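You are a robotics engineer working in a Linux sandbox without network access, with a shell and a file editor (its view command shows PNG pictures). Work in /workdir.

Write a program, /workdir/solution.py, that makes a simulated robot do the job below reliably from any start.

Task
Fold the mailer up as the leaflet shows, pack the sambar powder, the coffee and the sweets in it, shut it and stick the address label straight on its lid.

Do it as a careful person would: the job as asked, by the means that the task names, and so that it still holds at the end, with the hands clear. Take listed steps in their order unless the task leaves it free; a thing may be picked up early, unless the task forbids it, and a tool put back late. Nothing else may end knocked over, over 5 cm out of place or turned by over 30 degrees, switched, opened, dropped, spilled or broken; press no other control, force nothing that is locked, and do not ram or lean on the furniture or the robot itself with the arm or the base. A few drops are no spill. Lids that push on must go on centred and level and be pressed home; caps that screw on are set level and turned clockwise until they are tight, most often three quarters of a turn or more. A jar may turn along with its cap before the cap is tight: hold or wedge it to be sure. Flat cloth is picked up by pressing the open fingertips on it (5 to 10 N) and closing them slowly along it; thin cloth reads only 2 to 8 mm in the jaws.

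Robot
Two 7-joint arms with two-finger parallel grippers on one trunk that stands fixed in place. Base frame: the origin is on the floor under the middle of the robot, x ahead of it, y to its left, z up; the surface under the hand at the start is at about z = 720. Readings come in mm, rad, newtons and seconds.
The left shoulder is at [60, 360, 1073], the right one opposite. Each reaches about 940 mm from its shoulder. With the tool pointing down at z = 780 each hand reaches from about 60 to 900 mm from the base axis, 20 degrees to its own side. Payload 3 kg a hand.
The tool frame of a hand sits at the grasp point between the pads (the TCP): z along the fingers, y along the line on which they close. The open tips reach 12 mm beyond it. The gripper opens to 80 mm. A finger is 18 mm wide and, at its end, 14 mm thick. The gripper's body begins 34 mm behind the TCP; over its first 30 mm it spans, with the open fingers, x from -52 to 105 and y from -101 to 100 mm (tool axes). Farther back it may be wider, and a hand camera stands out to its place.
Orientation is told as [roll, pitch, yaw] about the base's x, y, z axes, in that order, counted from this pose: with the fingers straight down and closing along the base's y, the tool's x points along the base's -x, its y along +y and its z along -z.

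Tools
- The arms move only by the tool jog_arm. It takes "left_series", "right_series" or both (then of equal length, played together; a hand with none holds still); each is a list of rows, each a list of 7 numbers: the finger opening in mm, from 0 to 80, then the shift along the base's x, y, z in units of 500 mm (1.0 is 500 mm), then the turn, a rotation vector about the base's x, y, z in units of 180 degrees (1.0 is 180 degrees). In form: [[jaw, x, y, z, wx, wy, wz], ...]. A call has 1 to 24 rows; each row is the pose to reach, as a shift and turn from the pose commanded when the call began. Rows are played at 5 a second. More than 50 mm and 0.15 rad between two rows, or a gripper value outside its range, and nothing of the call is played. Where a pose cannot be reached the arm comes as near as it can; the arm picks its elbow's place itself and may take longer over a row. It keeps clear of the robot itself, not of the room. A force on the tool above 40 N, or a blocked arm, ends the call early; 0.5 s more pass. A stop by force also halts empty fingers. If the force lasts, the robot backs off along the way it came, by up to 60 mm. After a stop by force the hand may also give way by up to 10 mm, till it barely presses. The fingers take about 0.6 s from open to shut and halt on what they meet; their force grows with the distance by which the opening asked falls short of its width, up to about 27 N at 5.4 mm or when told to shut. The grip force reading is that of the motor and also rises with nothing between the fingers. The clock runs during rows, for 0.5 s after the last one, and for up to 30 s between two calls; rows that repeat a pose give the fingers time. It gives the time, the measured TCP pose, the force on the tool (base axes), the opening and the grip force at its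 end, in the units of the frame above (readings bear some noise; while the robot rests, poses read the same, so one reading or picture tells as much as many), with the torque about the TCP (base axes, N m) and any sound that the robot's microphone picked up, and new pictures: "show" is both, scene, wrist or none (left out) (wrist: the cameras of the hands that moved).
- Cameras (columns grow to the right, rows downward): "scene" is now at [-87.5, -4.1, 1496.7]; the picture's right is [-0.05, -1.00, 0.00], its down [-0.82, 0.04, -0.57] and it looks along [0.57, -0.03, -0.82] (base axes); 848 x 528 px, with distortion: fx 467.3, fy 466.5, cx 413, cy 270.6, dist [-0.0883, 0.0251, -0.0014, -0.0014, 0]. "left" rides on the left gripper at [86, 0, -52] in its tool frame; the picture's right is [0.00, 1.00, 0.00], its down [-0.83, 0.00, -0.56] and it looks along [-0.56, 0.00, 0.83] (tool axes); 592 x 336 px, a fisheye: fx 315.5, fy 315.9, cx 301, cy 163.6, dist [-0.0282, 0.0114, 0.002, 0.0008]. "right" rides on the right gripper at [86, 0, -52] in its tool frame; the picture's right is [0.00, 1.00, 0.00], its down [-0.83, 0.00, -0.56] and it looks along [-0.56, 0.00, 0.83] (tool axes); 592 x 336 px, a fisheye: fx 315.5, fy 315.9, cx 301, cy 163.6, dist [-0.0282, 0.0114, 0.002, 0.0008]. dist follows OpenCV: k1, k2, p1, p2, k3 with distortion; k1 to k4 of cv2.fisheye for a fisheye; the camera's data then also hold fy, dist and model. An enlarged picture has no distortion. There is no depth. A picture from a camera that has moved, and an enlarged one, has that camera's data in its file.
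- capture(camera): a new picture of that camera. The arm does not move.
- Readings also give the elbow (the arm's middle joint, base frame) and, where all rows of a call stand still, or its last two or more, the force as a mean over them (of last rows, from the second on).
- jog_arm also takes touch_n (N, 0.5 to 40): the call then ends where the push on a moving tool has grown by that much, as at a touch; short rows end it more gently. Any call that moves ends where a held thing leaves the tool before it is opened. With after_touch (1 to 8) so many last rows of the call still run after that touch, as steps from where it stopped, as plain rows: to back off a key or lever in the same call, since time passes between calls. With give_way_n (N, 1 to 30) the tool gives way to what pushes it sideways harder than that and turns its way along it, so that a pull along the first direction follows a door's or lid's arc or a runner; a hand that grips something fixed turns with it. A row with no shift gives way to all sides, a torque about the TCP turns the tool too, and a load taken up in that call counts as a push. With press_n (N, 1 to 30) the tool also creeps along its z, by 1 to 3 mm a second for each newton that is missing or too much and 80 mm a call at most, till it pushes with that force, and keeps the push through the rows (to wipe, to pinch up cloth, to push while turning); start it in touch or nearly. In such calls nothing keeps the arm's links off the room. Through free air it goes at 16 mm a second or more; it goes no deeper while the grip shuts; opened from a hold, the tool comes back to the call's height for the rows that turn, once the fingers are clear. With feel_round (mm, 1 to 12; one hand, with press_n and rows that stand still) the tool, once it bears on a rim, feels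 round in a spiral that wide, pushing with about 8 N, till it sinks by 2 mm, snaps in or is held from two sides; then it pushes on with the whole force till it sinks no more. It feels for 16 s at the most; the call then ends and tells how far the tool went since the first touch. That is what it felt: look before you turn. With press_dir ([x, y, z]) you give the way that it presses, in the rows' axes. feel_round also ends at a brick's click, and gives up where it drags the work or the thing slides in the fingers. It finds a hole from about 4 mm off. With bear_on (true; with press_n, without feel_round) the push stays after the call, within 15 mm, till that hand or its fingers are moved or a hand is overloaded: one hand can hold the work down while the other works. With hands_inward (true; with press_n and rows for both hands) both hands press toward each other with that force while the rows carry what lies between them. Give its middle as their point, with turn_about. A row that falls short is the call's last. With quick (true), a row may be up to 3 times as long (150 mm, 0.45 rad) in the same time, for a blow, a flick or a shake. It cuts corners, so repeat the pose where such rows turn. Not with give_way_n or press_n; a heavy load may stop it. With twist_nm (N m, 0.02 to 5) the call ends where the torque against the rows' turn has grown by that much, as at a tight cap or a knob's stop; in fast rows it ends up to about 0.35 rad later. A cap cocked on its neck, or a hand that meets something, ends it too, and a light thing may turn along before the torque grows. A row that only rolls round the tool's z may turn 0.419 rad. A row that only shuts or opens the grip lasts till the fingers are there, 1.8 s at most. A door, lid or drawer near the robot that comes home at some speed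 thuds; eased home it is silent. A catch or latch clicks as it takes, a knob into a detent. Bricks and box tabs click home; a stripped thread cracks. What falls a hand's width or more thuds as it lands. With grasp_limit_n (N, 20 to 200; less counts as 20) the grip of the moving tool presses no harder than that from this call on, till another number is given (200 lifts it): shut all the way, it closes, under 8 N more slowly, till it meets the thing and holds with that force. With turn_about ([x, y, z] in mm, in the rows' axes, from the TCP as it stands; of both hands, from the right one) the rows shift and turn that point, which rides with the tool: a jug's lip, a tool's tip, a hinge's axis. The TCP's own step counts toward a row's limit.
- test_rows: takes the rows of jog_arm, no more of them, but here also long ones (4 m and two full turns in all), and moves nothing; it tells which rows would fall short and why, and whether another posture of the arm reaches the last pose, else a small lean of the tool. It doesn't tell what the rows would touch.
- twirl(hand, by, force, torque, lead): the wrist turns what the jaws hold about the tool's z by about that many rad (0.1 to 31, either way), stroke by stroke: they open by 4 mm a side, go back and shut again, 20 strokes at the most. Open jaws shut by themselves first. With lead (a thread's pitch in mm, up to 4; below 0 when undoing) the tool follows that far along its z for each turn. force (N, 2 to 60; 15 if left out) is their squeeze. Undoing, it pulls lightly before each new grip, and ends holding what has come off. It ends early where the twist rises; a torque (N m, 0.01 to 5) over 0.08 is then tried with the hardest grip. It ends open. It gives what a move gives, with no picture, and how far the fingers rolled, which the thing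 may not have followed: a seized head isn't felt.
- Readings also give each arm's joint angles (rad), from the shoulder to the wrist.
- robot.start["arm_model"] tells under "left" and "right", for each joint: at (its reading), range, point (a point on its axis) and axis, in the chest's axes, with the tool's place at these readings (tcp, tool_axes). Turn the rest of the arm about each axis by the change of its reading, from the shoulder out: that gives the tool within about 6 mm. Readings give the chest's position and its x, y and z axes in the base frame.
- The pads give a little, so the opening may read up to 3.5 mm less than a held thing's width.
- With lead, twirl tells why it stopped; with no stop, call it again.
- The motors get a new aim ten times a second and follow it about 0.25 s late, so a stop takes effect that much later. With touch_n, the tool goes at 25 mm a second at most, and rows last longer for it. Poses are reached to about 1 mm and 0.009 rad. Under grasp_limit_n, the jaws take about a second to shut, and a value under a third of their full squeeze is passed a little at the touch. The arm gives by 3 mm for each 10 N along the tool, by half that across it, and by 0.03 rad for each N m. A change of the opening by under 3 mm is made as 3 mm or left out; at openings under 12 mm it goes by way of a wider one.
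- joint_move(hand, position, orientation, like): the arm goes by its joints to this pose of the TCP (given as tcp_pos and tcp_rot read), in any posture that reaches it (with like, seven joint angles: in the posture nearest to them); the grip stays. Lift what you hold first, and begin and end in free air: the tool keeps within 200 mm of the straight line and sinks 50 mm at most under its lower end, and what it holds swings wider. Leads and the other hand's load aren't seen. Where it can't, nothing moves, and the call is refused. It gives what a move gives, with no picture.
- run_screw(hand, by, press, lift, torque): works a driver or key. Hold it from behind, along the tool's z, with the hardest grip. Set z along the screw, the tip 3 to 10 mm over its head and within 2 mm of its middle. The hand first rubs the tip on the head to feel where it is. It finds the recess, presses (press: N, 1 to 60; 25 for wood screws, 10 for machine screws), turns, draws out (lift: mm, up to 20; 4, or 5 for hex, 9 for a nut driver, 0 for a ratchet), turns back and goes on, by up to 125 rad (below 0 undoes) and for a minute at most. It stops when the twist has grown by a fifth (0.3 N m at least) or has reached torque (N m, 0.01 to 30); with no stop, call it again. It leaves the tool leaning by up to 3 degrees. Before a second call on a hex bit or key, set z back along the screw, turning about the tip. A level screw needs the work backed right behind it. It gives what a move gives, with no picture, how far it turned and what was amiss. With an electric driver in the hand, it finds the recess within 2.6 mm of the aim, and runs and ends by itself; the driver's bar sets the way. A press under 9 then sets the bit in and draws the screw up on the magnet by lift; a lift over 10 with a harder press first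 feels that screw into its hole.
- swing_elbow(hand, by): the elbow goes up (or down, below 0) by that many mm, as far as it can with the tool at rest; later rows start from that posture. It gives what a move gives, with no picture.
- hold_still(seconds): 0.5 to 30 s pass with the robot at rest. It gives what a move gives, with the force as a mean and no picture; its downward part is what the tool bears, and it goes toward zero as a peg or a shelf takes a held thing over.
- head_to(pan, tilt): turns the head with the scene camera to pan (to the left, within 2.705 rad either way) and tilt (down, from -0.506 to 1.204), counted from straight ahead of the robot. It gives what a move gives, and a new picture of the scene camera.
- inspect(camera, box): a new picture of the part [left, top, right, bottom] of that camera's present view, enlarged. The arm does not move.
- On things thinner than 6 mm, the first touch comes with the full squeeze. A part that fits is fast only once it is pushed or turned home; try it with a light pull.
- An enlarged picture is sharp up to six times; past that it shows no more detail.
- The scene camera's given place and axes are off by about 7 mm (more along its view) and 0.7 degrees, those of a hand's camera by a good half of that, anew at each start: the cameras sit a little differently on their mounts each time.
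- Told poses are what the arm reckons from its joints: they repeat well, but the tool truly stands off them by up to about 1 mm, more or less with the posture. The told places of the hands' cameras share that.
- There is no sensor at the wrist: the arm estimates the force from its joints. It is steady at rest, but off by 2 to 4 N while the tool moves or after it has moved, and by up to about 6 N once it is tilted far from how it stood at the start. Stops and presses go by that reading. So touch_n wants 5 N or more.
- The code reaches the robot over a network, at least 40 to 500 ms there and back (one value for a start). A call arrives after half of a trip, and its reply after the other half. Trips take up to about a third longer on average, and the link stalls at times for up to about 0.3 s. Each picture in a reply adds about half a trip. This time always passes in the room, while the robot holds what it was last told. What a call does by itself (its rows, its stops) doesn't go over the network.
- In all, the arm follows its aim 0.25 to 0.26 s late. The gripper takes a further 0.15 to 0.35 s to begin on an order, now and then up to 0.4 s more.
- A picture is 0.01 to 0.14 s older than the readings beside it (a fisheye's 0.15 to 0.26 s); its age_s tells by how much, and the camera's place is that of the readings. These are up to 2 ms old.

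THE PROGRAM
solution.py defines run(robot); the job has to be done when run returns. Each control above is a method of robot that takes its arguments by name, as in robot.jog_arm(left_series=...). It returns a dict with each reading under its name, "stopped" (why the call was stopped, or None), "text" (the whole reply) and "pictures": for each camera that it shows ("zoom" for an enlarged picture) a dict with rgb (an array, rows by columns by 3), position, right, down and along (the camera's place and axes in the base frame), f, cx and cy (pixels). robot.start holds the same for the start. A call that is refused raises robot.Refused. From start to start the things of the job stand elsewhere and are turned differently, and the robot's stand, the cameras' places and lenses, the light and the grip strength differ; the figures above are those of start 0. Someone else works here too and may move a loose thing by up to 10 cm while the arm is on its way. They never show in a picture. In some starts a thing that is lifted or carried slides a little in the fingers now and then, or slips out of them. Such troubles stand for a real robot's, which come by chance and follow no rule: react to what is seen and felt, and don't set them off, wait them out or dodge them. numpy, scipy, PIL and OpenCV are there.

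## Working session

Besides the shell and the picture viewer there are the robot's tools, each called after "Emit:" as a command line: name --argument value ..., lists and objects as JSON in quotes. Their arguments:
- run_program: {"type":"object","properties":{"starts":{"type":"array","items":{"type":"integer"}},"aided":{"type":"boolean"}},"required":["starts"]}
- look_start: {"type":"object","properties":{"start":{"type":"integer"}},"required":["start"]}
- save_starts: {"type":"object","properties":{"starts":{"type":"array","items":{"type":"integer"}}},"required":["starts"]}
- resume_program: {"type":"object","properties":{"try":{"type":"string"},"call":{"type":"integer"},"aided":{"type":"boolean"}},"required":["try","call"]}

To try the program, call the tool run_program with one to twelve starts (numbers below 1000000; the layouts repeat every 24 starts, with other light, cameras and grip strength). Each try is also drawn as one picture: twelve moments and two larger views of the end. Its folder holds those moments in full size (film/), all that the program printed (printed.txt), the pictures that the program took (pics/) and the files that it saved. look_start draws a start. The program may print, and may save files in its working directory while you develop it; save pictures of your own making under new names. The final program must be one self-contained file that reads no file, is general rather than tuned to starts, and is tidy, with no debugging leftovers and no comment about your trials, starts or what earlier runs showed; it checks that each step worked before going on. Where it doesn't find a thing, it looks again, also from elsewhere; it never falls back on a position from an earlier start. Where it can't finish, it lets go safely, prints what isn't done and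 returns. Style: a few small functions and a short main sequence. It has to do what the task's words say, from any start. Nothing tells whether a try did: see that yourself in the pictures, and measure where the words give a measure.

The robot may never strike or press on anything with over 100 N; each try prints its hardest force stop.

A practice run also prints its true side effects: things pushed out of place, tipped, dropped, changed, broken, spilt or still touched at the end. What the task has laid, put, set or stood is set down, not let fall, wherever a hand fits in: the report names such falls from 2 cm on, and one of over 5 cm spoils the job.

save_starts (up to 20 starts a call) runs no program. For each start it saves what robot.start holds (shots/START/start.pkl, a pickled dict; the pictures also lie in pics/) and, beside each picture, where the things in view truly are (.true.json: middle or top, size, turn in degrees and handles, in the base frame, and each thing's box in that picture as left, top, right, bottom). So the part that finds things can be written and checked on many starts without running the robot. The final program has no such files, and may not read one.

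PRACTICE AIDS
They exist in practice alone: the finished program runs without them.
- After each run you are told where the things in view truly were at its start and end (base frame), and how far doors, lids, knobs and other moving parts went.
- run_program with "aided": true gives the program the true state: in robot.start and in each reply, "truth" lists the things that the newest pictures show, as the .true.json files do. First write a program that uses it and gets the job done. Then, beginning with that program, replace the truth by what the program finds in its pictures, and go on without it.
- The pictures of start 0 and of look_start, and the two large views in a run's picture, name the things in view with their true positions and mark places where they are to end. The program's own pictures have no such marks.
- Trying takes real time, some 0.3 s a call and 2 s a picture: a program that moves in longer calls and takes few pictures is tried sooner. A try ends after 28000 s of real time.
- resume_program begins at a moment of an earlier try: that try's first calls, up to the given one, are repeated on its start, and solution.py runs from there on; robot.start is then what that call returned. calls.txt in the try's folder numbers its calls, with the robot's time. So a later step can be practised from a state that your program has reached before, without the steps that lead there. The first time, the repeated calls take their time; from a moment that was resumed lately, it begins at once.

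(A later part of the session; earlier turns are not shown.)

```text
truly, parts that move: mailer right back ear turns from 90 (shut) to 0 (open) degrees: 0 at the start, -20.9 to 158 on the way, 89.5 at the end; mailer right lid wing turns from 90 (shut) to 0 (open) degrees: 0 at the start, 0 to 161.8 on the way, 95.9 at the end; mailer right outer wall turns from 90 (shut) to 0 (open) degrees: -0 at the start, -0.3 to 90.4 on the way, 89.6 at the end; mailer back wall turns from 90 (shut) to 0 (open) degrees: -0 at the start, -0.1 to 145.3 on the way, 91 at the end; mailer right wall top turns from 90 (shut) to 0 (open) degrees: 0 at the start, 0 to 99.2 on the way, 89.4 at the end; mailer lid turns from 90 (shut) to 0 (open) degrees: -0 at the start, -1.8 to 91.5 on the way, 91.5 at the end; mailer right inner wall turns from 90 (shut) to 0 (open) degrees: 0 at the start, -0.1 to 100.1 on the way, 90 at the end; mailer left inner wall turns from 90 (shut) to 0 (open) degrees: 0 at the start, 0 to 103.5 on the way, 90.4 at the end
The mailer is folded, packed, shut and labelled.

start 15: the program ran to its end; ended at 1088 s after 526 calls; force stops 0; side effects: none; picture: runs/093_start15/film.png
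truly, at the start (base frame, mm): mailer middle [394.0, -82.0, 721.0], turned -92.0 degrees; sambar powder middle [438.0, 393.0, 738.0], turned -150.0 degrees; mailer inside top [398.0, -82.0, 723.0], turned -92.0 degrees; coffee middle [485.0, 322.0, 738.0], turned -146.0 degrees; sweets middle [533.0, 252.0, 738.0], turned -142.0 degrees; address label middle [408.0, -420.0, 795.0], turned -98.0 degrees; parcel goods board middle [485.0, 322.0, 724.0], turned -146.0 degrees; mailer back wall middle [483.0, -84.0, 721.0], turned to -0.0 degrees (shut 90.0, open 0.0); mailer right back ear middle [478.0, -198.0, 721.0], turned to 0.0 degrees (shut 90.0, open 0.0); mailer lid middle [569.0, -87.0, 721.0], turned to -0.0 degrees (shut 90.0, open 0.0); mailer right lid wing middle [566.0, -194.0, 721.0], turned to 0.0 degrees (shut 90.0, open 0.0); mailer right outer wall middle [390.0, -209.0, 721.0], turned to -0.0 degrees (shut 90.0, open 0.0); mailer right wall top middle [389.0, -247.0, 721.0], turned to 0.0 degrees (shut 90.0, open 0.0); mailer tuck flap middle [653.0, -89.0, 721.0], turned to -0.0 degrees (shut 90.0, open 0.0); mailer left back ear middle [484.0, 30.0, 721.0], turned to 0.0 degrees (shut 90.0, open 0.0); mailer left lid wing middle [572.0, 21.0, 721.0], turned to 0.0 degrees (shut 90.0, open 0.0)
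truly, at the end (base frame, mm): mailer middle [506.0, -39.0, 721.0], turned -89.0 degrees; address label middle [504.0, -57.0, 790.0], turned -88.0 degrees; mailer left wall top middle [504.0, 51.0, 791.0], turned to 87.8 degrees (shut 90.0, open 0.0); mailer left outer wall middle [504.0, 54.0, 756.0], turned to 89.6 degrees (shut 90.0, open 0.0); mailer left front ear middle [474.0, 50.0, 755.0], turned to 89.5 degrees (shut 90.0, open 0.0); mailer left inner wall middle [504.0, 47.0, 757.0], turned to 91.6 degrees (shut 90.0, open 0.0); mailer left lid wing middle [506.0, 41.0, 763.0], turned to 93.7 degrees (shut 90.0, open 0.0); mailer right wall top middle [508.0, -129.0, 791.0], turned to 88.5 degrees (shut 90.0, open 0.0); label feeder middle [448.0, -426.0, 757.0], turned -98.0 degrees; mailer right outer wall middle [508.0, -133.0, 756.0], turned to 89.6 degrees (shut 90.0, open 0.0); mailer right front ear middle [477.0, -130.0, 755.0], turned to 89.5 degrees (shut 90.0, open 0.0); mailer right inner wall middle [508.0, -125.0, 757.0], turned to 90.9 degrees (shut 90.0, open 0.0); mailer right lid wing middle [509.0, -119.0, 763.0], turned to 94.4 degrees (shut 90.0, open 0.0); parcel goods board middle [486.0, 323.0, 724.0], turned -146.0 degrees; mailer lid middle [506.0, -39.0, 788.0], turned to 91.5 degrees (shut 90.0, open 0.0); mailer front wall middle [452.0, -40.0, 756.0], turned to 89.4 degrees (shut 90.0, open 0.0)
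truly, parts that move: mailer back wall turns from 90 (shut) to 0 (open) degrees: -0 at the start, -0 to 145.4 on the way, 91 at the end; mailer right back ear turns from 90 (shut) to 0 (open) degrees: 0 at the start, -21 to 157.4 on the way, 89.5 at the end; mailer lid turns from 90 (shut) to 0 (open) degrees: -0 at the start, -1.9 to 91.5 on the way, 91.5 at the end; mailer right lid wing turns from 90 (shut) to 0 (open) degrees: 0 at the start, 0 to 160.2 on the way, 94.4 at the end; mailer right outer wall turns from 90 (shut) to 0 (open) degrees: -0 at the start, -0.6 to 90.4 on the way, 89.6 at the end; mailer right wall top turns from 90 (shut) to 0 (open) degrees: 0 at the start, 0 to 98.3 on the way, 88.5 at the end; mailer tuck flap turns from 90 (shut) to 0 (open) degrees: -0 at the start, -0 to 117.5 on the way, 88.1 at the end; mailer left back ear turns from 90 (shut) to 0 (open) degrees: 0 at the start, -21 to 144.1 on the way, 89.5 at the end
The mailer is folded, packed, shut and labelled.

start 16: the program ran to its end; ended at 987 s after 518 calls; force stops 0; side effects: none; picture: runs/093_start16/film.png
truly, at the start (base frame, mm): mailer middle [415.0, -35.0, 721.0], turned -101.0 degrees; sambar powder middle [588.0, 368.0, 738.0], turned 90.0 degrees; mailer inside top [419.0, -36.0, 723.0], turned -101.0 degrees; coffee middle [504.0, 362.0, 738.0], turned 94.0 degrees; sweets middle [419.0, 356.0, 738.0], turned 98.0 degrees; address label middle [443.0, -414.0, 795.0], turned -64.0 degrees; mailer right lid wing middle [567.0, -174.0, 721.0], turned to 0.0 degrees (shut 90.0, open 0.0); mailer right back ear middle [479.0, -163.0, 721.0], turned to 0.0 degrees (shut 90.0, open 0.0); parcel goods board middle [504.0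, 362.0, 724.0], turned 94.0 degrees; mailer lid middle [588.0, -69.0, 721.0], turned to -0.0 degrees (shut 90.0, open 0.0); mailer back wall middle [502.0, -52.0, 721.0], turned to -0.0 degrees (shut 90.0, open 0.0); mailer tuck flap middle [669.0, -84.0, 721.0], turned to -0.0 degrees (shut 90.0, open 0.0); mailer right outer wall middle [391.0, -161.0, 721.0], turned to -0.0 degrees (shut 90.0, open 0.0); mailer right wall top middle [384.0, -198.0, 721.0], turned to 0.0 degrees (shut 90.0, open 0.0); mailer right inner wall middle [377.0, -234.0, 721.0], turned to 0.0 degrees (shut 90.0, open 0.0); label feeder middle [479.0, -397.0, 757.0], turned -64.0 degrees
truly, at the end (base frame, mm): mailer middle [510.0, -1.0, 721.0], turned -92.0 degrees; address label middle [509.0, -19.0, 790.0], turned -91.0 degrees; mailer left wall top middle [513.0, 90.0, 791.0], turned to 88.4 degrees (shut 90.0, open 0.0); mailer left outer wall middle [513.0, 93.0, 756.0], turned to 89.6 degrees (shut 90.0, open 0.0); mailer left front ear middle [483.0, 90.0, 755.0], turned to 89.5 degrees (shut 90.0, open 0.0); mailer left inner wall middle [513.0, 86.0, 757.0], turned to 91.0 degrees (shut 90.0, open 0.0); mailer left lid wing middle [515.0, 80.0, 763.0], turned to 93.8 degrees (shut 90.0, open 0.0); mailer right wall top middle [507.0, -91.0, 791.0], turned to 89.0 degrees (shut 90.0, open 0.0); label feeder middle [479.0, -397.0, 757.0], turned -64.0 degrees; mailer right outer wall middle [507.0, -94.0, 756.0], turned to 89.6 degrees (shut 90.0, open 0.0); mailer right front ear middle [477.0, -90.0, 755.0], turned to 89.5 degrees (shut 90.0, open 0.0); mailer right inner wall middle [507.0, -87.0, 757.0], turned to 90.4 degrees (shut 90.0, open 0.0); mailer right lid wing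 middle [509.0, -82.0, 763.0], turned to 92.5 degrees (shut 90.0, open 0.0); parcel goods board middle [504.0, 362.0, 724.0], turned 94.0 degrees; mailer lid middle [510.0, -1.0, 788.0], turned to 91.5 degrees (shut 90.0, open 0.0); mailer front wall middle [456.0, 1.0, 756.0], turned to 89.3 degrees (shut 90.0, open 0.0)
truly, parts that move: mailer right lid wing turns from 90 (shut) to 0 (open) degrees: 0 at the start, 0 to 161.6 on the way, 92.5 at the end; mailer right back ear turns from 90 (shut) to 0 (open) degrees: 0 at the start, -22.2 to 158.6 on the way, 89.5 at the end; mailer lid turns from 90 (shut) to 0 (open) degrees: -0 at the start, -1.8 to 91.5 on the way, 91.5 at the end; mailer back wall turns from 90 (shut) to 0 (open) degrees: -0 at the start, -0 to 145.8 on the way, 91 at the end; mailer tuck flap turns from 90 (shut) to 0 (open) degrees: -0 at the start, -0 to 117.5 on the way, 88.1 at the end; mailer right outer wall turns from 90 (shut) to 0 (open) degrees: -0 at the start, -0 to 90.4 on the way, 89.6 at the end; mailer right wall top turns from 90 (shut) to 0 (open) degrees: 0 at the start, 0 to 99.2 on the way, 89 at the end; mailer right inner wall turns from 90 (shut) to 0 (open) degrees: 0 at the start, -0.1 to 106.2 on the way, 90.4 at the end
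The mailer is folded, packed, shut and labelled.

start 17: the program ran to its end; ended at 975 s after 543 calls; force stops 0; side effects: none; picture: runs/093_start17/film.png
truly, at the start (base frame, mm): mailer middle [431.0, 150.0, 721.0], turned -101.0 degrees; sambar powder middle [697.0, 555.0, 738.0], turned 180.0 degrees; mailer inside top [435.0, 149.0, 723.0], turned -101.0 degrees; coffee middle [703.0, 470.0, 738.0], turned -176.0 degrees; sweets middle [709.0, 386.0, 738.0], turned -172.0 degrees; address label middle [375.0, -280.0, 795.0], turned -77.0 degrees; mailer right lid wing middle [583.0, 11.0, 721.0], turned to 0.0 degrees (shut 90.0, open 0.0); mailer left inner wall middle [469.0, 349.0, 721.0], turned to 0.0 degrees (shut 90.0, open 0.0); mailer left wall top middle [462.0, 313.0, 721.0], turned to 0.0 degrees (shut 90.0, open 0.0); mailer tuck flap middle [686.0, 101.0, 721.0], turned to -0.0 degrees (shut 90.0, open 0.0); mailer left front ear middle [367.0, 278.0, 721.0], turned to -0.0 degrees (shut 90.0, open 0.0); mailer lid middle [604.0, 117.0, 721.0], turned to -0.0 degrees (shut 90.0, open 0.0); mailer left outer wall middle [455.0, 275.0, 721.0], turned to -0.0 degrees (shut 90.0, open 0.0); mailer right back ear middle [496.0, 22.0, 721.0], turned to 0.0 degrees (shut 90.0, open 0.0); mailer leaflet middle [947.0, -10.0, 853.0], turned -111.0 degrees; mailer back wall middle [519.0, 133.0, 721.0], turned to -0.0 degrees (shut 90.0, open 0.0)
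truly, at the end (base frame, mm): mailer middle [506.0, 0.0, 721.0], turned -92.0 degrees; address label middle [504.0, -19.0, 790.0], turned -90.0 degrees; label feeder middle [415.0, -271.0, 757.0], turned -77.0 degrees; mailer left wall top middle [509.0, 90.0, 791.0], turned to 88.7 degrees (shut 90.0, open 0.0); mailer left outer wall middle [509.0, 93.0, 756.0], turned to 89.6 degrees (shut 90.0, open 0.0); mailer left front ear middle [479.0, 91.0, 755.0], turned to 89.5 degrees (shut 90.0, open 0.0); mailer right wall top middle [503.0, -91.0, 791.0], turned to 88.5 degrees (shut 90.0, open 0.0); mailer left inner wall middle [509.0, 86.0, 757.0], turned to 90.7 degrees (shut 90.0, open 0.0); mailer left lid wing middle [511.0, 80.0, 763.0], turned to 94.5 degrees (shut 90.0, open 0.0); mailer right outer wall middle [503.0, -94.0, 756.0], turned to 89.6 degrees (shut 90.0, open 0.0); mailer right front ear middle [473.0, -89.0, 755.0], turned to 89.5 degrees (shut 90.0, open 0.0); mailer right inner wall middle [503.0, -87.0, 757.0], turned to 90.9 degrees (shut 90.0, open 0.0); mailer right lid wing middle [505.0, -81.0, 763.0], turned to 93.2 degrees (shut 90.0, open 0.0); mailer lid middle [506.0, 0.0, 788.0], turned to 91.5 degrees (shut 90.0, open 0.0); mailer front wall middle [452.0, 2.0, 756.0], turned to 89.4 degrees (shut 90.0, open 0.0); mailer tuck flap middle [455.0, 1.0, 755.0], turned to 88.1 degrees (shut 90.0, open 0.0)
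truly, parts that move: mailer right lid wing turns from 90 (shut) to 0 (open) degrees: 0 at the start, 0 to 161 on the way, 93.2 at the end; mailer left inner wall turns from 90 (shut) to 0 (open) degrees: 0 at the start, 0 to 104.2 on the way, 90.7 at the end; mailer left wall top turns from 90 (shut) to 0 (open) degrees: 0 at the start, -0.3 to 97.1 on the way, 88.7 at the end; mailer tuck flap turns from 90 (shut) to 0 (open) degrees: -0 at the start, -0 to 118.4 on the way, 88.1 at the end; mailer left front ear turns from 90 (shut) to 0 (open) degrees: -0 at the start, -0 to 151 on the way, 89.5 at the end; mailer lid turns from 90 (shut) to 0 (open) degrees: -0 at the start, -1.7 to 91.5 on the way, 91.5 at the end; mailer left outer wall turns from 90 (shut) to 0 (open) degrees: -0 at the start, -0 to 90.4 on the way, 89.6 at the end; mailer right back ear turns from 90 (shut) to 0 (open) degrees: 0 at the start, -20.9 to 157.4 on the way, 89.5 at the end
The mailer is folded, packed, shut and labelled.

start 18: the program ran to its end; ended at 1008 s after 537 calls; force stops 0; side effects: none; picture: runs/093_start18/film.png
truly, at the start (base frame, mm): mailer middle [515.0, 92.0, 721.0], turned -73.0 degrees; sambar powder middle [771.0, 495.0, 738.0], turned 135.0 degrees; mailer inside top [518.0, 93.0, 723.0], turned -73.0 degrees; coffee middle [715.0, 431.0, 738.0], turned 139.0 degrees; sweets middle [659.0, 367.0, 738.0], turned 143.0 degrees; address label middle [437.0, -238.0, 795.0], turned -118.0 degrees; mailer right front ear middle [464.0, -43.0, 721.0], turned to -0.0 degrees (shut 90.0, open 0.0); mailer right outer wall middle [552.0, -31.0, 721.0], turned to -0.0 degrees (shut 90.0, open 0.0); mailer right wall top middle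 [563.0, -67.0, 721.0], turned to 0.0 degrees (shut 90.0, open 0.0); mailer right inner wall middle [574.0, -103.0, 721.0], turned to 0.0 degrees (shut 90.0, open 0.0); mailer front wall middle [430.0, 66.0, 721.0], turned to 0.0 degrees (shut 90.0, open 0.0); mailer right back ear middle [631.0, 8.0, 721.0], turned to 0.0 degrees (shut 90.0, open 0.0); label feeder middle [473.0, -257.0, 757.0], turned -118.0 degrees; mailer back wall middle [599.0, 118.0, 721.0], turned to -0.0 degrees (shut 90.0, open 0.0); mailer left front ear middle [398.0, 175.0, 721.0], turned to -0.0 degrees (shut 90.0, open 0.0); mailer right lid wing middle [713.0, 40.0, 721.0], turned to 0.0 degrees (shut 90.0, open 0.0)
truly, at the end (base frame, mm): mailer middle [511.0, 1.0, 721.0], turned -92.0 degrees; address label middle [508.0, -19.0, 790.0], turned -91.0 degrees; label feeder middle [473.0, -257.0, 757.0], turned -118.0 degrees; mailer left wall top middle [514.0, 91.0, 791.0], turned to 88.2 degrees (shut 90.0, open 0.0); mailer left outer wall middle [514.0, 94.0, 756.0], turned to 89.6 degrees (shut 90.0, open 0.0); mailer left front ear middle [484.0, 92.0, 755.0], turned to 89.5 degrees (shut 90.0, open 0.0); mailer left inner wall middle [514.0, 87.0, 757.0], turned to 91.2 degrees (shut 90.0, open 0.0); mailer left lid wing middle [515.0, 81.0, 763.0], turned to 94.3 degrees (shut 90.0, open 0.0); mailer right wall top middle [508.0, -90.0, 791.0], turned to 88.7 degrees (shut 90.0, open 0.0); mailer right outer wall middle [508.0, -93.0, 756.0], turned to 89.6 degrees (shut 90.0, open 0.0); mailer right front ear middle [478.0, -89.0, 755.0], turned to 89.5 degrees (shut 90.0, open 0.0); mailer right inner wall middle [508.0, -86.0, 757.0], turned to 90.7 degrees (shut 90.0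, open 0.0); mailer right lid wing middle [510.0, -80.0, 763.0], turned to 94.2 degrees (shut 90.0, open 0.0); mailer lid middle [511.0, 1.0, 788.0], turned to 91.5 degrees (shut 90.0, open 0.0); mailer front wall middle [457.0, 2.0, 756.0], turned to 89.4 degrees (shut 90.0, open 0.0); mailer tuck flap middle [460.0, 2.0, 755.0], turned to 88.1 degrees (shut 90.0, open 0.0)
truly, parts that move: mailer right front ear turns from 90 (shut) to 0 (open) degrees: -0 at the start, -0.1 to 150.8 on the way, 89.5 at the end; mailer right outer wall turns from 90 (shut) to 0 (open) degrees: -0 at the start, -0.7 to 90.4 on the way, 89.6 at the end; mailer right wall top turns from 90 (shut) to 0 (open) degrees: 0 at the start, -0.2 to 99 on the way, 88.7 at the end; mailer right inner wall turns from 90 (shut) to 0 (open) degrees: 0 at the start, -0.2 to 103.3 on the way, 90.7 at the end; mailer front wall turns from 90 (shut) to 0 (open) degrees: 0 at the start, 0 to 134.2 on the way, 89.4 at the end; mailer right back ear turns from 90 (shut) to 0 (open) degrees: 0 at the start, -18.9 to 157.2 on the way, 89.5 at the end; mailer back wall turns from 90 (shut) to 0 (open) degrees: -0 at the start, -0 to 144.6 on the way, 91 at the end; mailer left front ear turns from 90 (shut) to 0 (open) degrees: -0 at the start, -0.1 to 151.9 on the way, 89.5 at the end
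The mailer is folded, packed, shut and labelled.

start 19: the program ran to its end; ended at 1002 s after 566 calls; force stops 0; side effects: none; picture: runs/093_start19/film.png
truly, at the start (base frame, mm): mailer middle [452.0, -110.0, 721.0], turned -128.0 degrees; sambar powder middle [320.0, 299.0, 738.0], turned -105.0 degrees; mailer inside top [456.0, -112.0, 723.0], turned -128.0 degrees; coffee middle [403.0, 282.0, 738.0], turned -101.0 degrees; sweets middle [487.0, 266.0, 738.0], turned -97.0 degrees; address label middle [355.0, -465.0, 795.0], turned -60.0 degrees; parcel goods board middle [403.0, 282.0, 724.0], turned -101.0 degrees; mailer right lid wing middle [525.0, -302.0, 721.0], turned to 0.0 degrees (shut 90.0, open 0.0); mailer lid middle [591.0, -217.0, 721.0], turned to -0.0 degrees (shut 90.0, open 0.0); mailer tuck flap middle [657.0, -268.0, 721.0], turned to -0.0 degrees (shut 90.0, open 0.0); mailer right back ear middle [451.0, -253.0, 721.0], turned to 0.0 degrees (shut 90.0, open 0.0); mailer back wall middle [522.0, -164.0, 721.0], turned to -0.0 degrees (shut 90.0, open 0.0); mailer left inner wall middle [577.0, 51.0, 721.0], turned to 0.0 degrees (shut 90.0, open 0.0); mailer left lid wing middle [657.0, -132.0, 721.0], turned to 0.0 degrees (shut 90.0, open 0.0); mailer left front ear middle [454.0, 34.0, 721.0], turned to -0.0 degrees (shut 90.0, open 0.0); mailer left wall top middle [554.0, 21.0, 721.0], turned to 0.0 degrees (shut 90.0, open 0.0)
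truly, at the end (base frame, mm): mailer middle [510.0, -31.0, 721.0], turned -92.0 degrees; address label middle [508.0, -49.0, 790.0], turned -91.0 degrees; mailer left wall top middle [513.0, 59.0, 791.0], turned to 87.9 degrees (shut 90.0, open 0.0); mailer left outer wall middle [514.0, 62.0, 756.0], turned to 89.6 degrees (shut 90.0, open 0.0); mailer left front ear middle [483.0, 60.0, 755.0], turned to 89.5 degrees (shut 90.0, open 0.0); mailer left inner wall middle [513.0, 55.0, 757.0], turned to 91.5 degrees (shut 90.0, open 0.0); mailer left lid wing middle [515.0, 49.0, 763.0], turned to 94.3 degrees (shut 90.0, open 0.0); mailer right wall top middle [507.0, -121.0, 791.0], turned to 88.6 degrees (shut 90.0, open 0.0); mailer right outer wall middle [507.0, -125.0, 756.0], turned to 89.6 degrees (shut 90.0, open 0.0); parcel goods board middle [403.0, 282.0, 724.0], turned -101.0 degrees; mailer right front ear middle [476.0, -120.0, 755.0], turned to 89.5 degrees (shut 90.0, open 0.0); mailer right inner wall middle [507.0, -117.0, 757.0], turned to 90.8 degrees (shut 90.0, open 0.0); mailer right lid wing middle [509.0, -112.0, 763.0], turned to 92.7 degrees (shut 90.0, open 0.0); label feeder middle [390.0, -445.0, 757.0], turned -60.0 degrees; mailer lid middle [510.0, -31.0, 788.0], turned to 91.5 degrees (shut 90.0, open 0.0); mailer front wall middle [456.0, -29.0, 756.0], turned to 89.4 degrees (shut 90.0, open 0.0)
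truly, parts that move: mailer right lid wing turns from 90 (shut) to 0 (open) degrees: 0 at the start, 0 to 161.7 on the way, 92.7 at the end; mailer lid turns from 90 (shut) to 0 (open) degrees: -0 at the start, -1.4 to 91.5 on the way, 91.5 at the end; mailer tuck flap turns from 90 (shut) to 0 (open) degrees: -0 at the start, -0 to 118.2 on the way, 88.1 at the end; mailer right back ear turns from 90 (shut) to 0 (open) degrees: 0 at the start, -20.5 to 157.2 on the way, 89.5 at the end; mailer back wall turns from 90 (shut) to 0 (open) degrees: -0 at the start, -0 to 145.2 on the way, 91 at the end; mailer left inner wall turns from 90 (shut) to 0 (open) degrees: 0 at the start, 0 to 106.4 on the way, 91.5 at the end; mailer left lid wing turns from 90 (shut) to 0 (open) degrees: 0 at the start, 0 to 161.7 on the way, 94.3 at the end; mailer left front ear turns from 90 (shut) to 0 (open) degrees: -0 at the start, -0 to 152.1 on the way, 89.5 at the end
Could not pack the sweets: the carton is not in the jaws
The mailer is folded, packed, shut and labelled.

start 20: the program ran to its end; ended at 1143 s after 527 calls; force stops 0; side effects: none; picture: runs/093_start20/film.png
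truly, at the start (base frame, mm): mailer middle [466.0, 124.0, 721.0], turned -32.0 degrees; sambar powder middle [657.0, 508.0, 738.0], turned 97.0 degrees; mailer inside top [469.0, 128.0, 723.0], turned -32.0 degrees; coffee middle [573.0, 491.0, 738.0], turned 101.0 degrees; sweets middle [490.0, 475.0, 738.0], turned 105.0 degrees; address label middle [389.0, -172.0, 795.0], turned -115.0 degrees; mailer right inner wall middle [640.0, 18.0, 721.0], turned to 0.0 degrees (shut 90.0, open 0.0); mailer right wall top middle [608.0, 37.0, 721.0], turned to 0.0 degrees (shut 90.0, open 0.0); mailer right outer wall middle [576.0, 57.0, 721.0], turned to -0.0 degrees (shut 90.0, open 0.0); mailer right front ear middle [518.0, -10.0, 721.0], turned to -0.0 degrees (shut 90.0, open 0.0); parcel goods board middle [573.0, 491.0, 724.0], turned 101.0 degrees; mailer right back ear middle [609.0, 139.0, 721.0], turned to 0.0 degrees (shut 90.0, open 0.0); mailer left lid wing middle [466.0, 330.0, 721.0], turned to 0.0 degrees (shut 90.0, open 0.0); mailer front wall middle [420.0, 49.0, 721.0], turned to 0.0 degrees (shut 90.0, open 0.0); label feeder middle [426.0, -189.0, 757.0], turned -115.0 degrees; mailer tuck flap middle [602.0, 345.0, 721.0], turned to -0.0 degrees (shut 90.0, open 0.0)
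truly, at the end (base frame, mm): mailer middle [497.0, 59.0, 721.0], turned -96.0 degrees; address label middle [495.0, 40.0, 790.0], turned -96.0 degrees; label feeder middle [426.0, -189.0, 757.0], turned -115.0 degrees; mailer left wall top middle [507.0, 149.0, 791.0], turned to 88.5 degrees (shut 90.0, open 0.0); mailer left outer wall middle [507.0, 152.0, 756.0], turned to 89.6 degrees (shut 90.0, open 0.0); mailer left front ear middle [476.0, 152.0, 755.0], turned to 89.5 degrees (shut 90.0, open 0.0); mailer left lid wing middle [507.0, 139.0, 763.0], turned to 93.2 degrees (shut 90.0, open 0.0); mailer left inner wall middle [506.0, 145.0, 757.0], turned to 90.9 degrees (shut 90.0, open 0.0); mailer right wall top middle [487.0, -30.0, 791.0], turned to 87.8 degrees (shut 90.0, open 0.0); mailer right outer wall middle [487.0, -34.0, 756.0], turned to 89.6 degrees (shut 90.0, open 0.0); mailer right front ear middle [457.0, -27.0, 755.0], turned to 89.5 degrees (shut 90.0, open 0.0); mailer right inner wall middle [487.0, -26.0, 757.0], turned to 91.6 degrees (shut 90.0, open 0.0); mailer right lid wing middle [490.0, -20.0, 763.0], turned to 94.7 degrees (shut 90.0, open 0.0); mailer lid middle [497.0, 59.0, 788.0], turned to 91.5 degrees (shut 90.0, open 0.0); mailer front wall middle [443.0, 65.0, 756.0], turned to 89.4 degrees (shut 90.0, open 0.0); mailer tuck flap middle [446.0, 65.0, 755.0], turned to 88.1 degrees (shut 90.0, open 0.0)
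truly, parts that move: mailer right inner wall turns from 90 (shut) to 0 (open) degrees: 0 at the start, -0.1 to 103.2 on the way, 91.6 at the end; mailer right wall top turns from 90 (shut) to 0 (open) degrees: 0 at the start, -0.1 to 99.1 on the way, 87.8 at the end; mailer right outer wall turns from 90 (shut) to 0 (open) degrees: -0 at the start, -0.7 to 90.4 on the way, 89.6 at the end; mailer right front ear turns from 90 (shut) to 0 (open) degrees: -0 at the start, -0.3 to 152 on the way, 89.5 at the end; mailer right back ear turns from 90 (shut) to 0 (open) degrees: 0 at the start, -20.1 to 158.2 on the way, 89.5 at the end; mailer left lid wing turns from 90 (shut) to 0 (open) degrees: 0 at the start, 0 to 160.6 on the way, 93.2 at the end; mailer front wall turns from 90 (shut) to 0 (open) degrees: 0 at the start, 0 to 134.3 on the way, 89.4 at the end; mailer tuck flap turns from 90 (shut) to 0 (open) degrees: -0 at the start, -0 to 117.9 on the way, 88.1 at the end
The mailer is folded, packed, shut and labelled.

start 21: the program ran to its end; ended at 599 s after 347 calls; force stops 10, the hardest at 177 N; side effects: none; picture: runs/093_start21/film.png
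truly, at the start (base frame, mm): mailer middle [413.0, 192.0, 721.0], turned -110.0 degrees; sambar powder middle [498.0, 663.0, 738.0], turned -128.0 degrees; mailer inside top [417.0, 191.0, 723.0], turned -110.0 degrees; coffee middle [568.0, 615.0, 738.0], turned -124.0 degrees; sweets middle [638.0, 567.0, 738.0], turned -120.0 degrees; address label middle [406.0, -154.0, 795.0], turned -86.0 degrees; mailer right back ear middle [455.0, 55.0, 721.0], turned to 0.0 degrees (shut 90.0, open 0.0); mailer right lid wing middle [540.0, 31.0, 721.0], turned to 0.0 degrees (shut 90.0, open 0.0); mailer back wall middle [496.0, 161.0, 721.0], turned to -0.0 degrees (shut 90.0, open 0.0); mailer right outer wall middle [369.0, 72.0, 721.0], turned to -0.0 degrees (shut 90.0, open 0.0); mailer lid middle [578.0, 131.0, 721.0], turned to -0.0 degrees (shut 90.0, open 0.0); mailer right wall top middle [356.0, 36.0, 721.0], turned to 0.0 degrees (shut 90.0, open 0.0); label feeder middle [447.0, -152.0, 757.0], turned -86.0 degrees; mailer right inner wall middle [343.0, 1.0, 721.0], turned to 0.0 degrees (shut 90.0, open 0.0); mailer tuck flap middle [656.0, 103.0, 721.0], turned to -0.0 degrees (shut 90.0, open 0.0); mailer right front ear middle [292.0, 115.0, 721.0], turned to -0.0 degrees (shut 90.0, open 0.0)
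truly, at the end (base frame, mm): mailer middle [459.0, 200.0, 721.0], turned -104.0 degrees; sambar powder middle [498.0, 663.0, 738.0], turned -128.0 degrees; mailer inside top [463.0, 199.0, 723.0], turned -104.0 degrees; coffee middle [568.0, 615.0, 738.0], turned -124.0 degrees; sweets middle [638.0, 567.0, 738.0], turned -120.0 degrees; address label middle [406.0, -152.0, 795.0], turned -86.0 degrees; mailer left lid wing middle [540.0, 291.0, 843.0], turned to 1.1 degrees (shut 90.0, open 0.0); mailer right lid wing middle [489.0, 82.0, 843.0], turned to 0.0 degrees (shut 90.0, open 0.0); mailer tuck flap middle [515.0, 186.0, 926.0], turned to 1.4 degrees (shut 90.0, open 0.0); mailer left wall top middle [481.0, 288.0, 791.0], turned to 89.0 degrees (shut 90.0, open 0.0); mailer right front ear middle [380.0, 102.0, 755.0], turned to -0.7 degrees (shut 90.0, open 0.0); mailer right inner wall middle [411.0, 3.0, 724.0], turned to 1.2 degrees (shut 90.0, open 0.0); mailer left outer wall middle [482.0, 291.0, 756.0], turned to 89.6 degrees (shut 90.0, open 0.0); label feeder middle [446.0, -150.0, 757.0], turned -86.0 degrees; mailer left inner wall middle [480.0, 284.0, 757.0], turned to 90.4 degrees (shut 90.0, open 0.0); mailer right back ear middle [489.0, 76.0, 754.0], turned to -7.9 degrees (shut 90.0, open 0.0)
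truly, parts that move: mailer right back ear turns from 90 (shut) to 0 (open) degrees: 0 at the start, -20.5 to 0 on the way, -7.9 at the end; mailer right lid wing turns from 90 (shut) to 0 (open) degrees: 0 at the start, 0 to 0 on the way, 0 at the end; mailer back wall turns from 90 (shut) to 0 (open) degrees: -0 at the start, -0.1 to 145.2 on the way, 88.2 at the end; mailer right outer wall turns from 90 (shut) to 0 (open) degrees: -0 at the start, -0 to 2.7 on the way, 0.5 at the end; mailer lid turns from 90 (shut) to 0 (open) degrees: -0 at the start, -0 to 10.3 on the way, 0.9 at the end; mailer right wall top turns from 90 (shut) to 0 (open) degrees: 0 at the start, 0 to 3.1 on the way, 1.1 at the end; mailer right inner wall turns from 90 (shut) to 0 (open) degrees: 0 at the start, 0 to 2.2 on the way, 1.2 at the end; mailer tuck flap turns from 90 (shut) to 0 (open) degrees: -0 at the start, -0 to 6 on the way, 1.4 at the end
Could not fold the right side: stopped in row 2 (right hand): the force on the tool passed its limit at 40 N (the readings are from after the stop); the commanded pose is now the measured one
Could not fold the right side: stopped in row 2 (right hand): the force on the tool passed its limit at 40 N (the readings are from after the stop); the commanded pose is now the measured one
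Could not fold the right side: stopped in row 3 (right hand): the force on the tool passed its limit at 65 N (the readings are from after the stop); the commanded pose is now the measured one
Could not fold the right side: stopped in row 5 (right hand): the force on the tool passed its limit at 78 N (the readings are from after the stop); the commanded pose is now the measured one
Could not fold the right side: stopped in row 4 (right hand): the force on the tool passed its limit at 40 N (the readings are from after the stop); the commanded pose is now the measured one
Not done: fold the right side, pack the sambar powder, pack the coffee, pack the sweets, fold the right wing, fold the left wing, fold the tuck flap, shut the lid, peel the label off, stick the label on

start 22: the program ran to its end; ended at 947 s after 526 calls; force stops 0; side effects: none; picture: runs/093_start22/film.png
truly, at the start (base frame, mm): mailer middle [405.0, -48.0, 721.0], turned -101.0 degrees; sambar powder middle [558.0, 227.0, 738.0], turned 26.0 degrees; mailer inside top [409.0, -48.0, 723.0], turned -101.0 degrees; coffee middle [516.0, 301.0, 738.0], turned 30.0 degrees; sweets middle [474.0, 375.0, 738.0], turned 34.0 degrees; address label middle [384.0, -483.0, 795.0], turned -125.0 degrees; mailer right lid wing middle [557.0, -186.0, 721.0], turned to 0.0 degrees (shut 90.0, open 0.0); mailer tuck flap middle [659.0, -96.0, 721.0], turned to -0.0 degrees (shut 90.0, open 0.0); parcel goods board middle [516.0, 301.0, 724.0], turned 30.0 degrees; mailer lid middle [577.0, -81.0, 721.0], turned to -0.0 degrees (shut 90.0, open 0.0); mailer right back ear middle [469.0, -176.0, 721.0], turned to 0.0 degrees (shut 90.0, open 0.0); mailer left inner wall middle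 [443.0, 152.0, 721.0], turned to 0.0 degrees (shut 90.0, open 0.0); mailer left wall top middle [436.0, 115.0, 721.0], turned to 0.0 degrees (shut 90.0, open 0.0); mailer back wall middle [492.0, -64.0, 721.0], turned to -0.0 degrees (shut 90.0, open 0.0); mailer leaflet middle [927.0, -111.0, 853.0], turned -91.0 degrees; mailer left outer wall middle [429.0, 78.0, 721.0], turned to -0.0 degrees (shut 90.0, open 0.0)
truly, at the end (base frame, mm): mailer middle [514.0, -69.0, 721.0], turned -89.0 degrees; address label middle [514.0, -87.0, 790.0], turned -88.0 degrees; mailer left wall top middle [512.0, 21.0, 791.0], turned to 88.1 degrees (shut 90.0, open 0.0); mailer left outer wall middle [512.0, 24.0, 756.0], turned to 89.6 degrees (shut 90.0, open 0.0); mailer left front ear middle [482.0, 20.0, 755.0], turned to 89.5 degrees (shut 90.0, open 0.0); mailer left inner wall middle [512.0, 17.0, 757.0], turned to 91.3 degrees (shut 90.0, open 0.0); mailer left lid wing middle [514.0, 11.0, 763.0], turned to 94.8 degrees (shut 90.0, open 0.0); mailer right wall top middle [517.0, -159.0, 791.0], turned to 88.5 degrees (shut 90.0, open 0.0); mailer right outer wall middle [517.0, -163.0, 756.0], turned to 89.6 degrees (shut 90.0, open 0.0); mailer right front ear middle [486.0, -160.0, 755.0], turned to 89.5 degrees (shut 90.0, open 0.0); mailer right inner wall middle [516.0, -155.0, 757.0], turned to 90.9 degrees (shut 90.0, open 0.0); mailer right lid wing middle [518.0, -149.0, 763.0], turned to 94.0 degrees (shut 90.0, open 0.0); parcel goods board middle [517.0, 301.0, 724.0], turned 30.0 degrees; label feeder middle [417.0, -507.0, 757.0], turned -125.0 degrees; mailer lid middle [515.0, -69.0, 788.0], turned to 91.5 degrees (shut 90.0, open 0.0); mailer front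 wall middle [460.0, -70.0, 756.0], turned to 89.4 degrees (shut 90.0, open 0.0)
truly, parts that move: mailer right lid wing turns from 90 (shut) to 0 (open) degrees: 0 at the start, 0 to 161.6 on the way, 94 at the end; mailer tuck flap turns from 90 (shut) to 0 (open) degrees: -0 at the start, -0 to 117.4 on the way, 88.1 at the end; mailer lid turns from 90 (shut) to 0 (open) degrees: -0 at the start, -2 to 91.5 on the way, 91.5 at the end; mailer right back ear turns from 90 (shut) to 0 (open) degrees: 0 at the start, -22.5 to 157.6 on the way, 89.5 at the end; mailer left inner wall turns from 90 (shut) to 0 (open) degrees: 0 at the start, -0.1 to 106.2 on the way, 91.3 at the end; mailer left wall top turns from 90 (shut) to 0 (open) degrees: 0 at the start, -0.3 to 96.4 on the way, 88.1 at the end; mailer back wall turns from 90 (shut) to 0 (open) degrees: -0 at the start, -0 to 145.9 on the way, 91 at the end; mailer left outer wall turns from 90 (shut) to 0 (open) degrees: -0 at the start, -0 to 90.3 on the way, 89.6 at the end
The mailer is folded, packed, shut and labelled.

start 23: the program ran to its end; ended at 1175 s after 520 calls; force stops 1, the hardest at 40 N; side effects: none; picture: runs/093_start23/film.png
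truly, at the start (base frame, mm): mailer middle [490.0, 194.0, 721.0], turned -61.0 degrees; sambar powder middle [543.0, 648.0, 738.0], turned 175.0 degrees; mailer inside top [494.0, 196.0, 723.0], turned -61.0 degrees; coffee middle [541.0, 563.0, 738.0], turned 179.0 degrees; sweets middle [539.0, 478.0, 738.0], turned -177.0 degrees; address label middle [371.0, -192.0, 795.0], turned -108.0 degrees; mailer right front ear middle [468.0, 52.0, 721.0], turned to -0.0 degrees (shut 90.0, open 0.0); mailer right outer wall middle [552.0, 82.0, 721.0], turned to -0.0 degrees (shut 90.0, open 0.0); mailer right wall top middle [570.0, 48.0, 721.0], turned to 0.0 degrees (shut 90.0, open 0.0); mailer right inner wall middle [588.0, 16.0, 721.0], turned to 0.0 degrees (shut 90.0, open 0.0); mailer front wall middle [413.0, 152.0, 721.0], turned to 0.0 degrees (shut 90.0, open 0.0); mailer right back ear middle [621.0, 136.0, 721.0], turned to 0.0 degrees (shut 90.0, open 0.0); mailer back wall middle [568.0, 237.0, 721.0], turned to -0.0 degrees (shut 90.0, open 0.0); mailer left front ear middle [359.0, 252.0, 721.0], turned to -0.0 degrees (shut 90.0, open 0.0); label feeder middle [410.0, -204.0, 757.0], turned -108.0 degrees; mailer right lid wing middle [696.0, 184.0, 721.0], turned to 0.0 degrees (shut 90.0, open 0.0)
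truly, at the end (base frame, mm): mailer middle [499.0, 40.0, 721.0], turned -93.0 degrees; address label middle [496.0, 21.0, 790.0], turned -90.0 degrees; label feeder middle [410.0, -204.0, 757.0], turned -107.0 degrees; mailer left wall top middle [503.0, 130.0, 791.0], turned to 88.7 degrees (shut 90.0, open 0.0); mailer left outer wall middle [503.0, 133.0, 756.0], turned to 89.6 degrees (shut 90.0, open 0.0); mailer left front ear middle [473.0, 131.0, 755.0], turned to 89.5 degrees (shut 90.0, open 0.0); mailer left lid wing middle [505.0, 120.0, 763.0], turned to 93.5 degrees (shut 90.0, open 0.0); mailer left inner wall middle [503.0, 126.0, 757.0], turned to 90.7 degrees (shut 90.0, open 0.0); mailer right wall top middle [495.0, -50.0, 791.0], turned to 88.8 degrees (shut 90.0, open 0.0); mailer right outer wall middle [495.0, -54.0, 756.0], turned to 89.6 degrees (shut 90.0, open 0.0); mailer right front ear middle [465.0, -49.0, 755.0], turned to 89.5 degrees (shut 90.0, open 0.0); mailer right inner wall middle [495.0, -47.0, 757.0], turned to 90.6 degrees (shut 90.0, open 0.0); mailer right lid wing middle [497.0, -40.0, 763.0], turned to 94.7 degrees (shut 90.0, open 0.0); mailer lid middle [500.0, 40.0, 788.0], turned to 91.5 degrees (shut 90.0, open 0.0); mailer front wall middle [445.0, 42.0, 756.0], turned to 89.3 degrees (shut 90.0, open 0.0); mailer tuck flap middle [448.0, 42.0, 755.0], turned to 88.1 degrees (shut 90.0, open 0.0)
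truly, parts that move: mailer right front ear turns from 90 (shut) to 0 (open) degrees: -0 at the start, -0 to 153 on the way, 89.5 at the end; mailer right outer wall turns from 90 (shut) to 0 (open) degrees: -0 at the start, -0 to 90.4 on the way, 89.6 at the end; mailer right wall top turns from 90 (shut) to 0 (open) degrees: 0 at the start, 0 to 99.1 on the way, 88.8 at the end; mailer right inner wall turns from 90 (shut) to 0 (open) degrees: 0 at the start, 0 to 100.5 on the way, 90.6 at the end; mailer front wall turns from 90 (shut) to 0 (open) degrees: 0 at the start, 0 to 133.5 on the way, 89.3 at the end; mailer right back ear turns from 90 (shut) to 0 (open) degrees: 0 at the start, -21.6 to 156.4 on the way, 89.5 at the end; mailer back wall turns from 90 (shut) to 0 (open) degrees: -0 at the start, -0.1 to 145.6 on the way, 91 at the end; mailer left front ear turns from 90 (shut) to 0 (open) degrees: -0 at the start, -0 to 149.6 on the way, 89.5 at the end
The mailer is folded, packed, shut and labelled.
```

```bash
cd /workdir; for d in runs/093*; do echo == $d; cut -c1-200 $d/printed.txt; done
```

```text
== runs/093_start12
Could not pack the coffee: the carton has not come into the box
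The mailer is folded, packed, shut and labelled.
== runs/093_start13
The mailer is folded, packed, shut and labelled.
== runs/093_start14
The mailer is folded, packed, shut and labelled.
== runs/093_start15
The mailer is folded, packed, shut and labelled.
== runs/093_start16
The mailer is folded, packed, shut and labelled.
== runs/093_start17
The mailer is folded, packed, shut and labelled.
== runs/093_start18
The mailer is folded, packed, shut and labelled.
== runs/093_start19
Could not pack the sweets: the carton is not in the jaws
The mailer is folded, packed, shut and labelled.
== runs/093_start20
The mailer is folded, packed, shut and labelled.
== runs/093_start21
Could not fold the right side: stopped in row 2 (right hand): the force on the tool passed its limit at 40 N (the readings are from after the stop); the commanded pose is now the measured one
Could not fold the right side: stopped in row 2 (right hand): the force on the tool passed its limit at 40 N (the readings are from after the stop); the commanded pose is now the measured one
Could not fold the right side: stopped in row 3 (right hand): the force on the tool passed its limit at 65 N (the readings are from after the stop); the commanded pose is now the measured one
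Could not fold the right side: stopped in row 5 (right hand): the force on the tool passed its limit at 78 N (the readings are from after the stop); the commanded pose is now the measured one
Could not fold the right side: stopped in row 4 (right hand): the force on the tool passed its limit at 40 N (the readings are from after the stop); the commanded pose is now the measured one
Not done: fold the right side, pack the sambar powder, pack the coffee, pack the sweets, fold the right wing, fold the left wing, fold the tuck flap, shut the lid, peel the label off, stick the label 
== runs/093_start22
The mailer is folded, packed, shut and labelled.
== runs/093_start23
The mailer is folded, packed, shut and labelled.
```

```bash
cd /workdir; for s in 21 23; do grep -n -i "stop" runs/093_start$s/calls.txt | cut -c1-130 | head -11; done; sed -n 3,4p runs/093_start21/calls.txt | cut -c1-200; ls runs/093_start21 runs/093_start21/film | head -30 | tr '\n' ' '
```

```text
3 4.1 s jog_arm
4 4.9 s jog_arm
runs/093_start21: calls.txt film film.png pics printed.txt solution.py  runs/093_start21/film: 00_0s.png 01_18s.png 02_48s.png 03_72s.png 04_100s.png 05_132s.png 06_174s.png 07_230s.png 08_300s.png 09_371s.png 10_487s.png 11_599s.png 
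```

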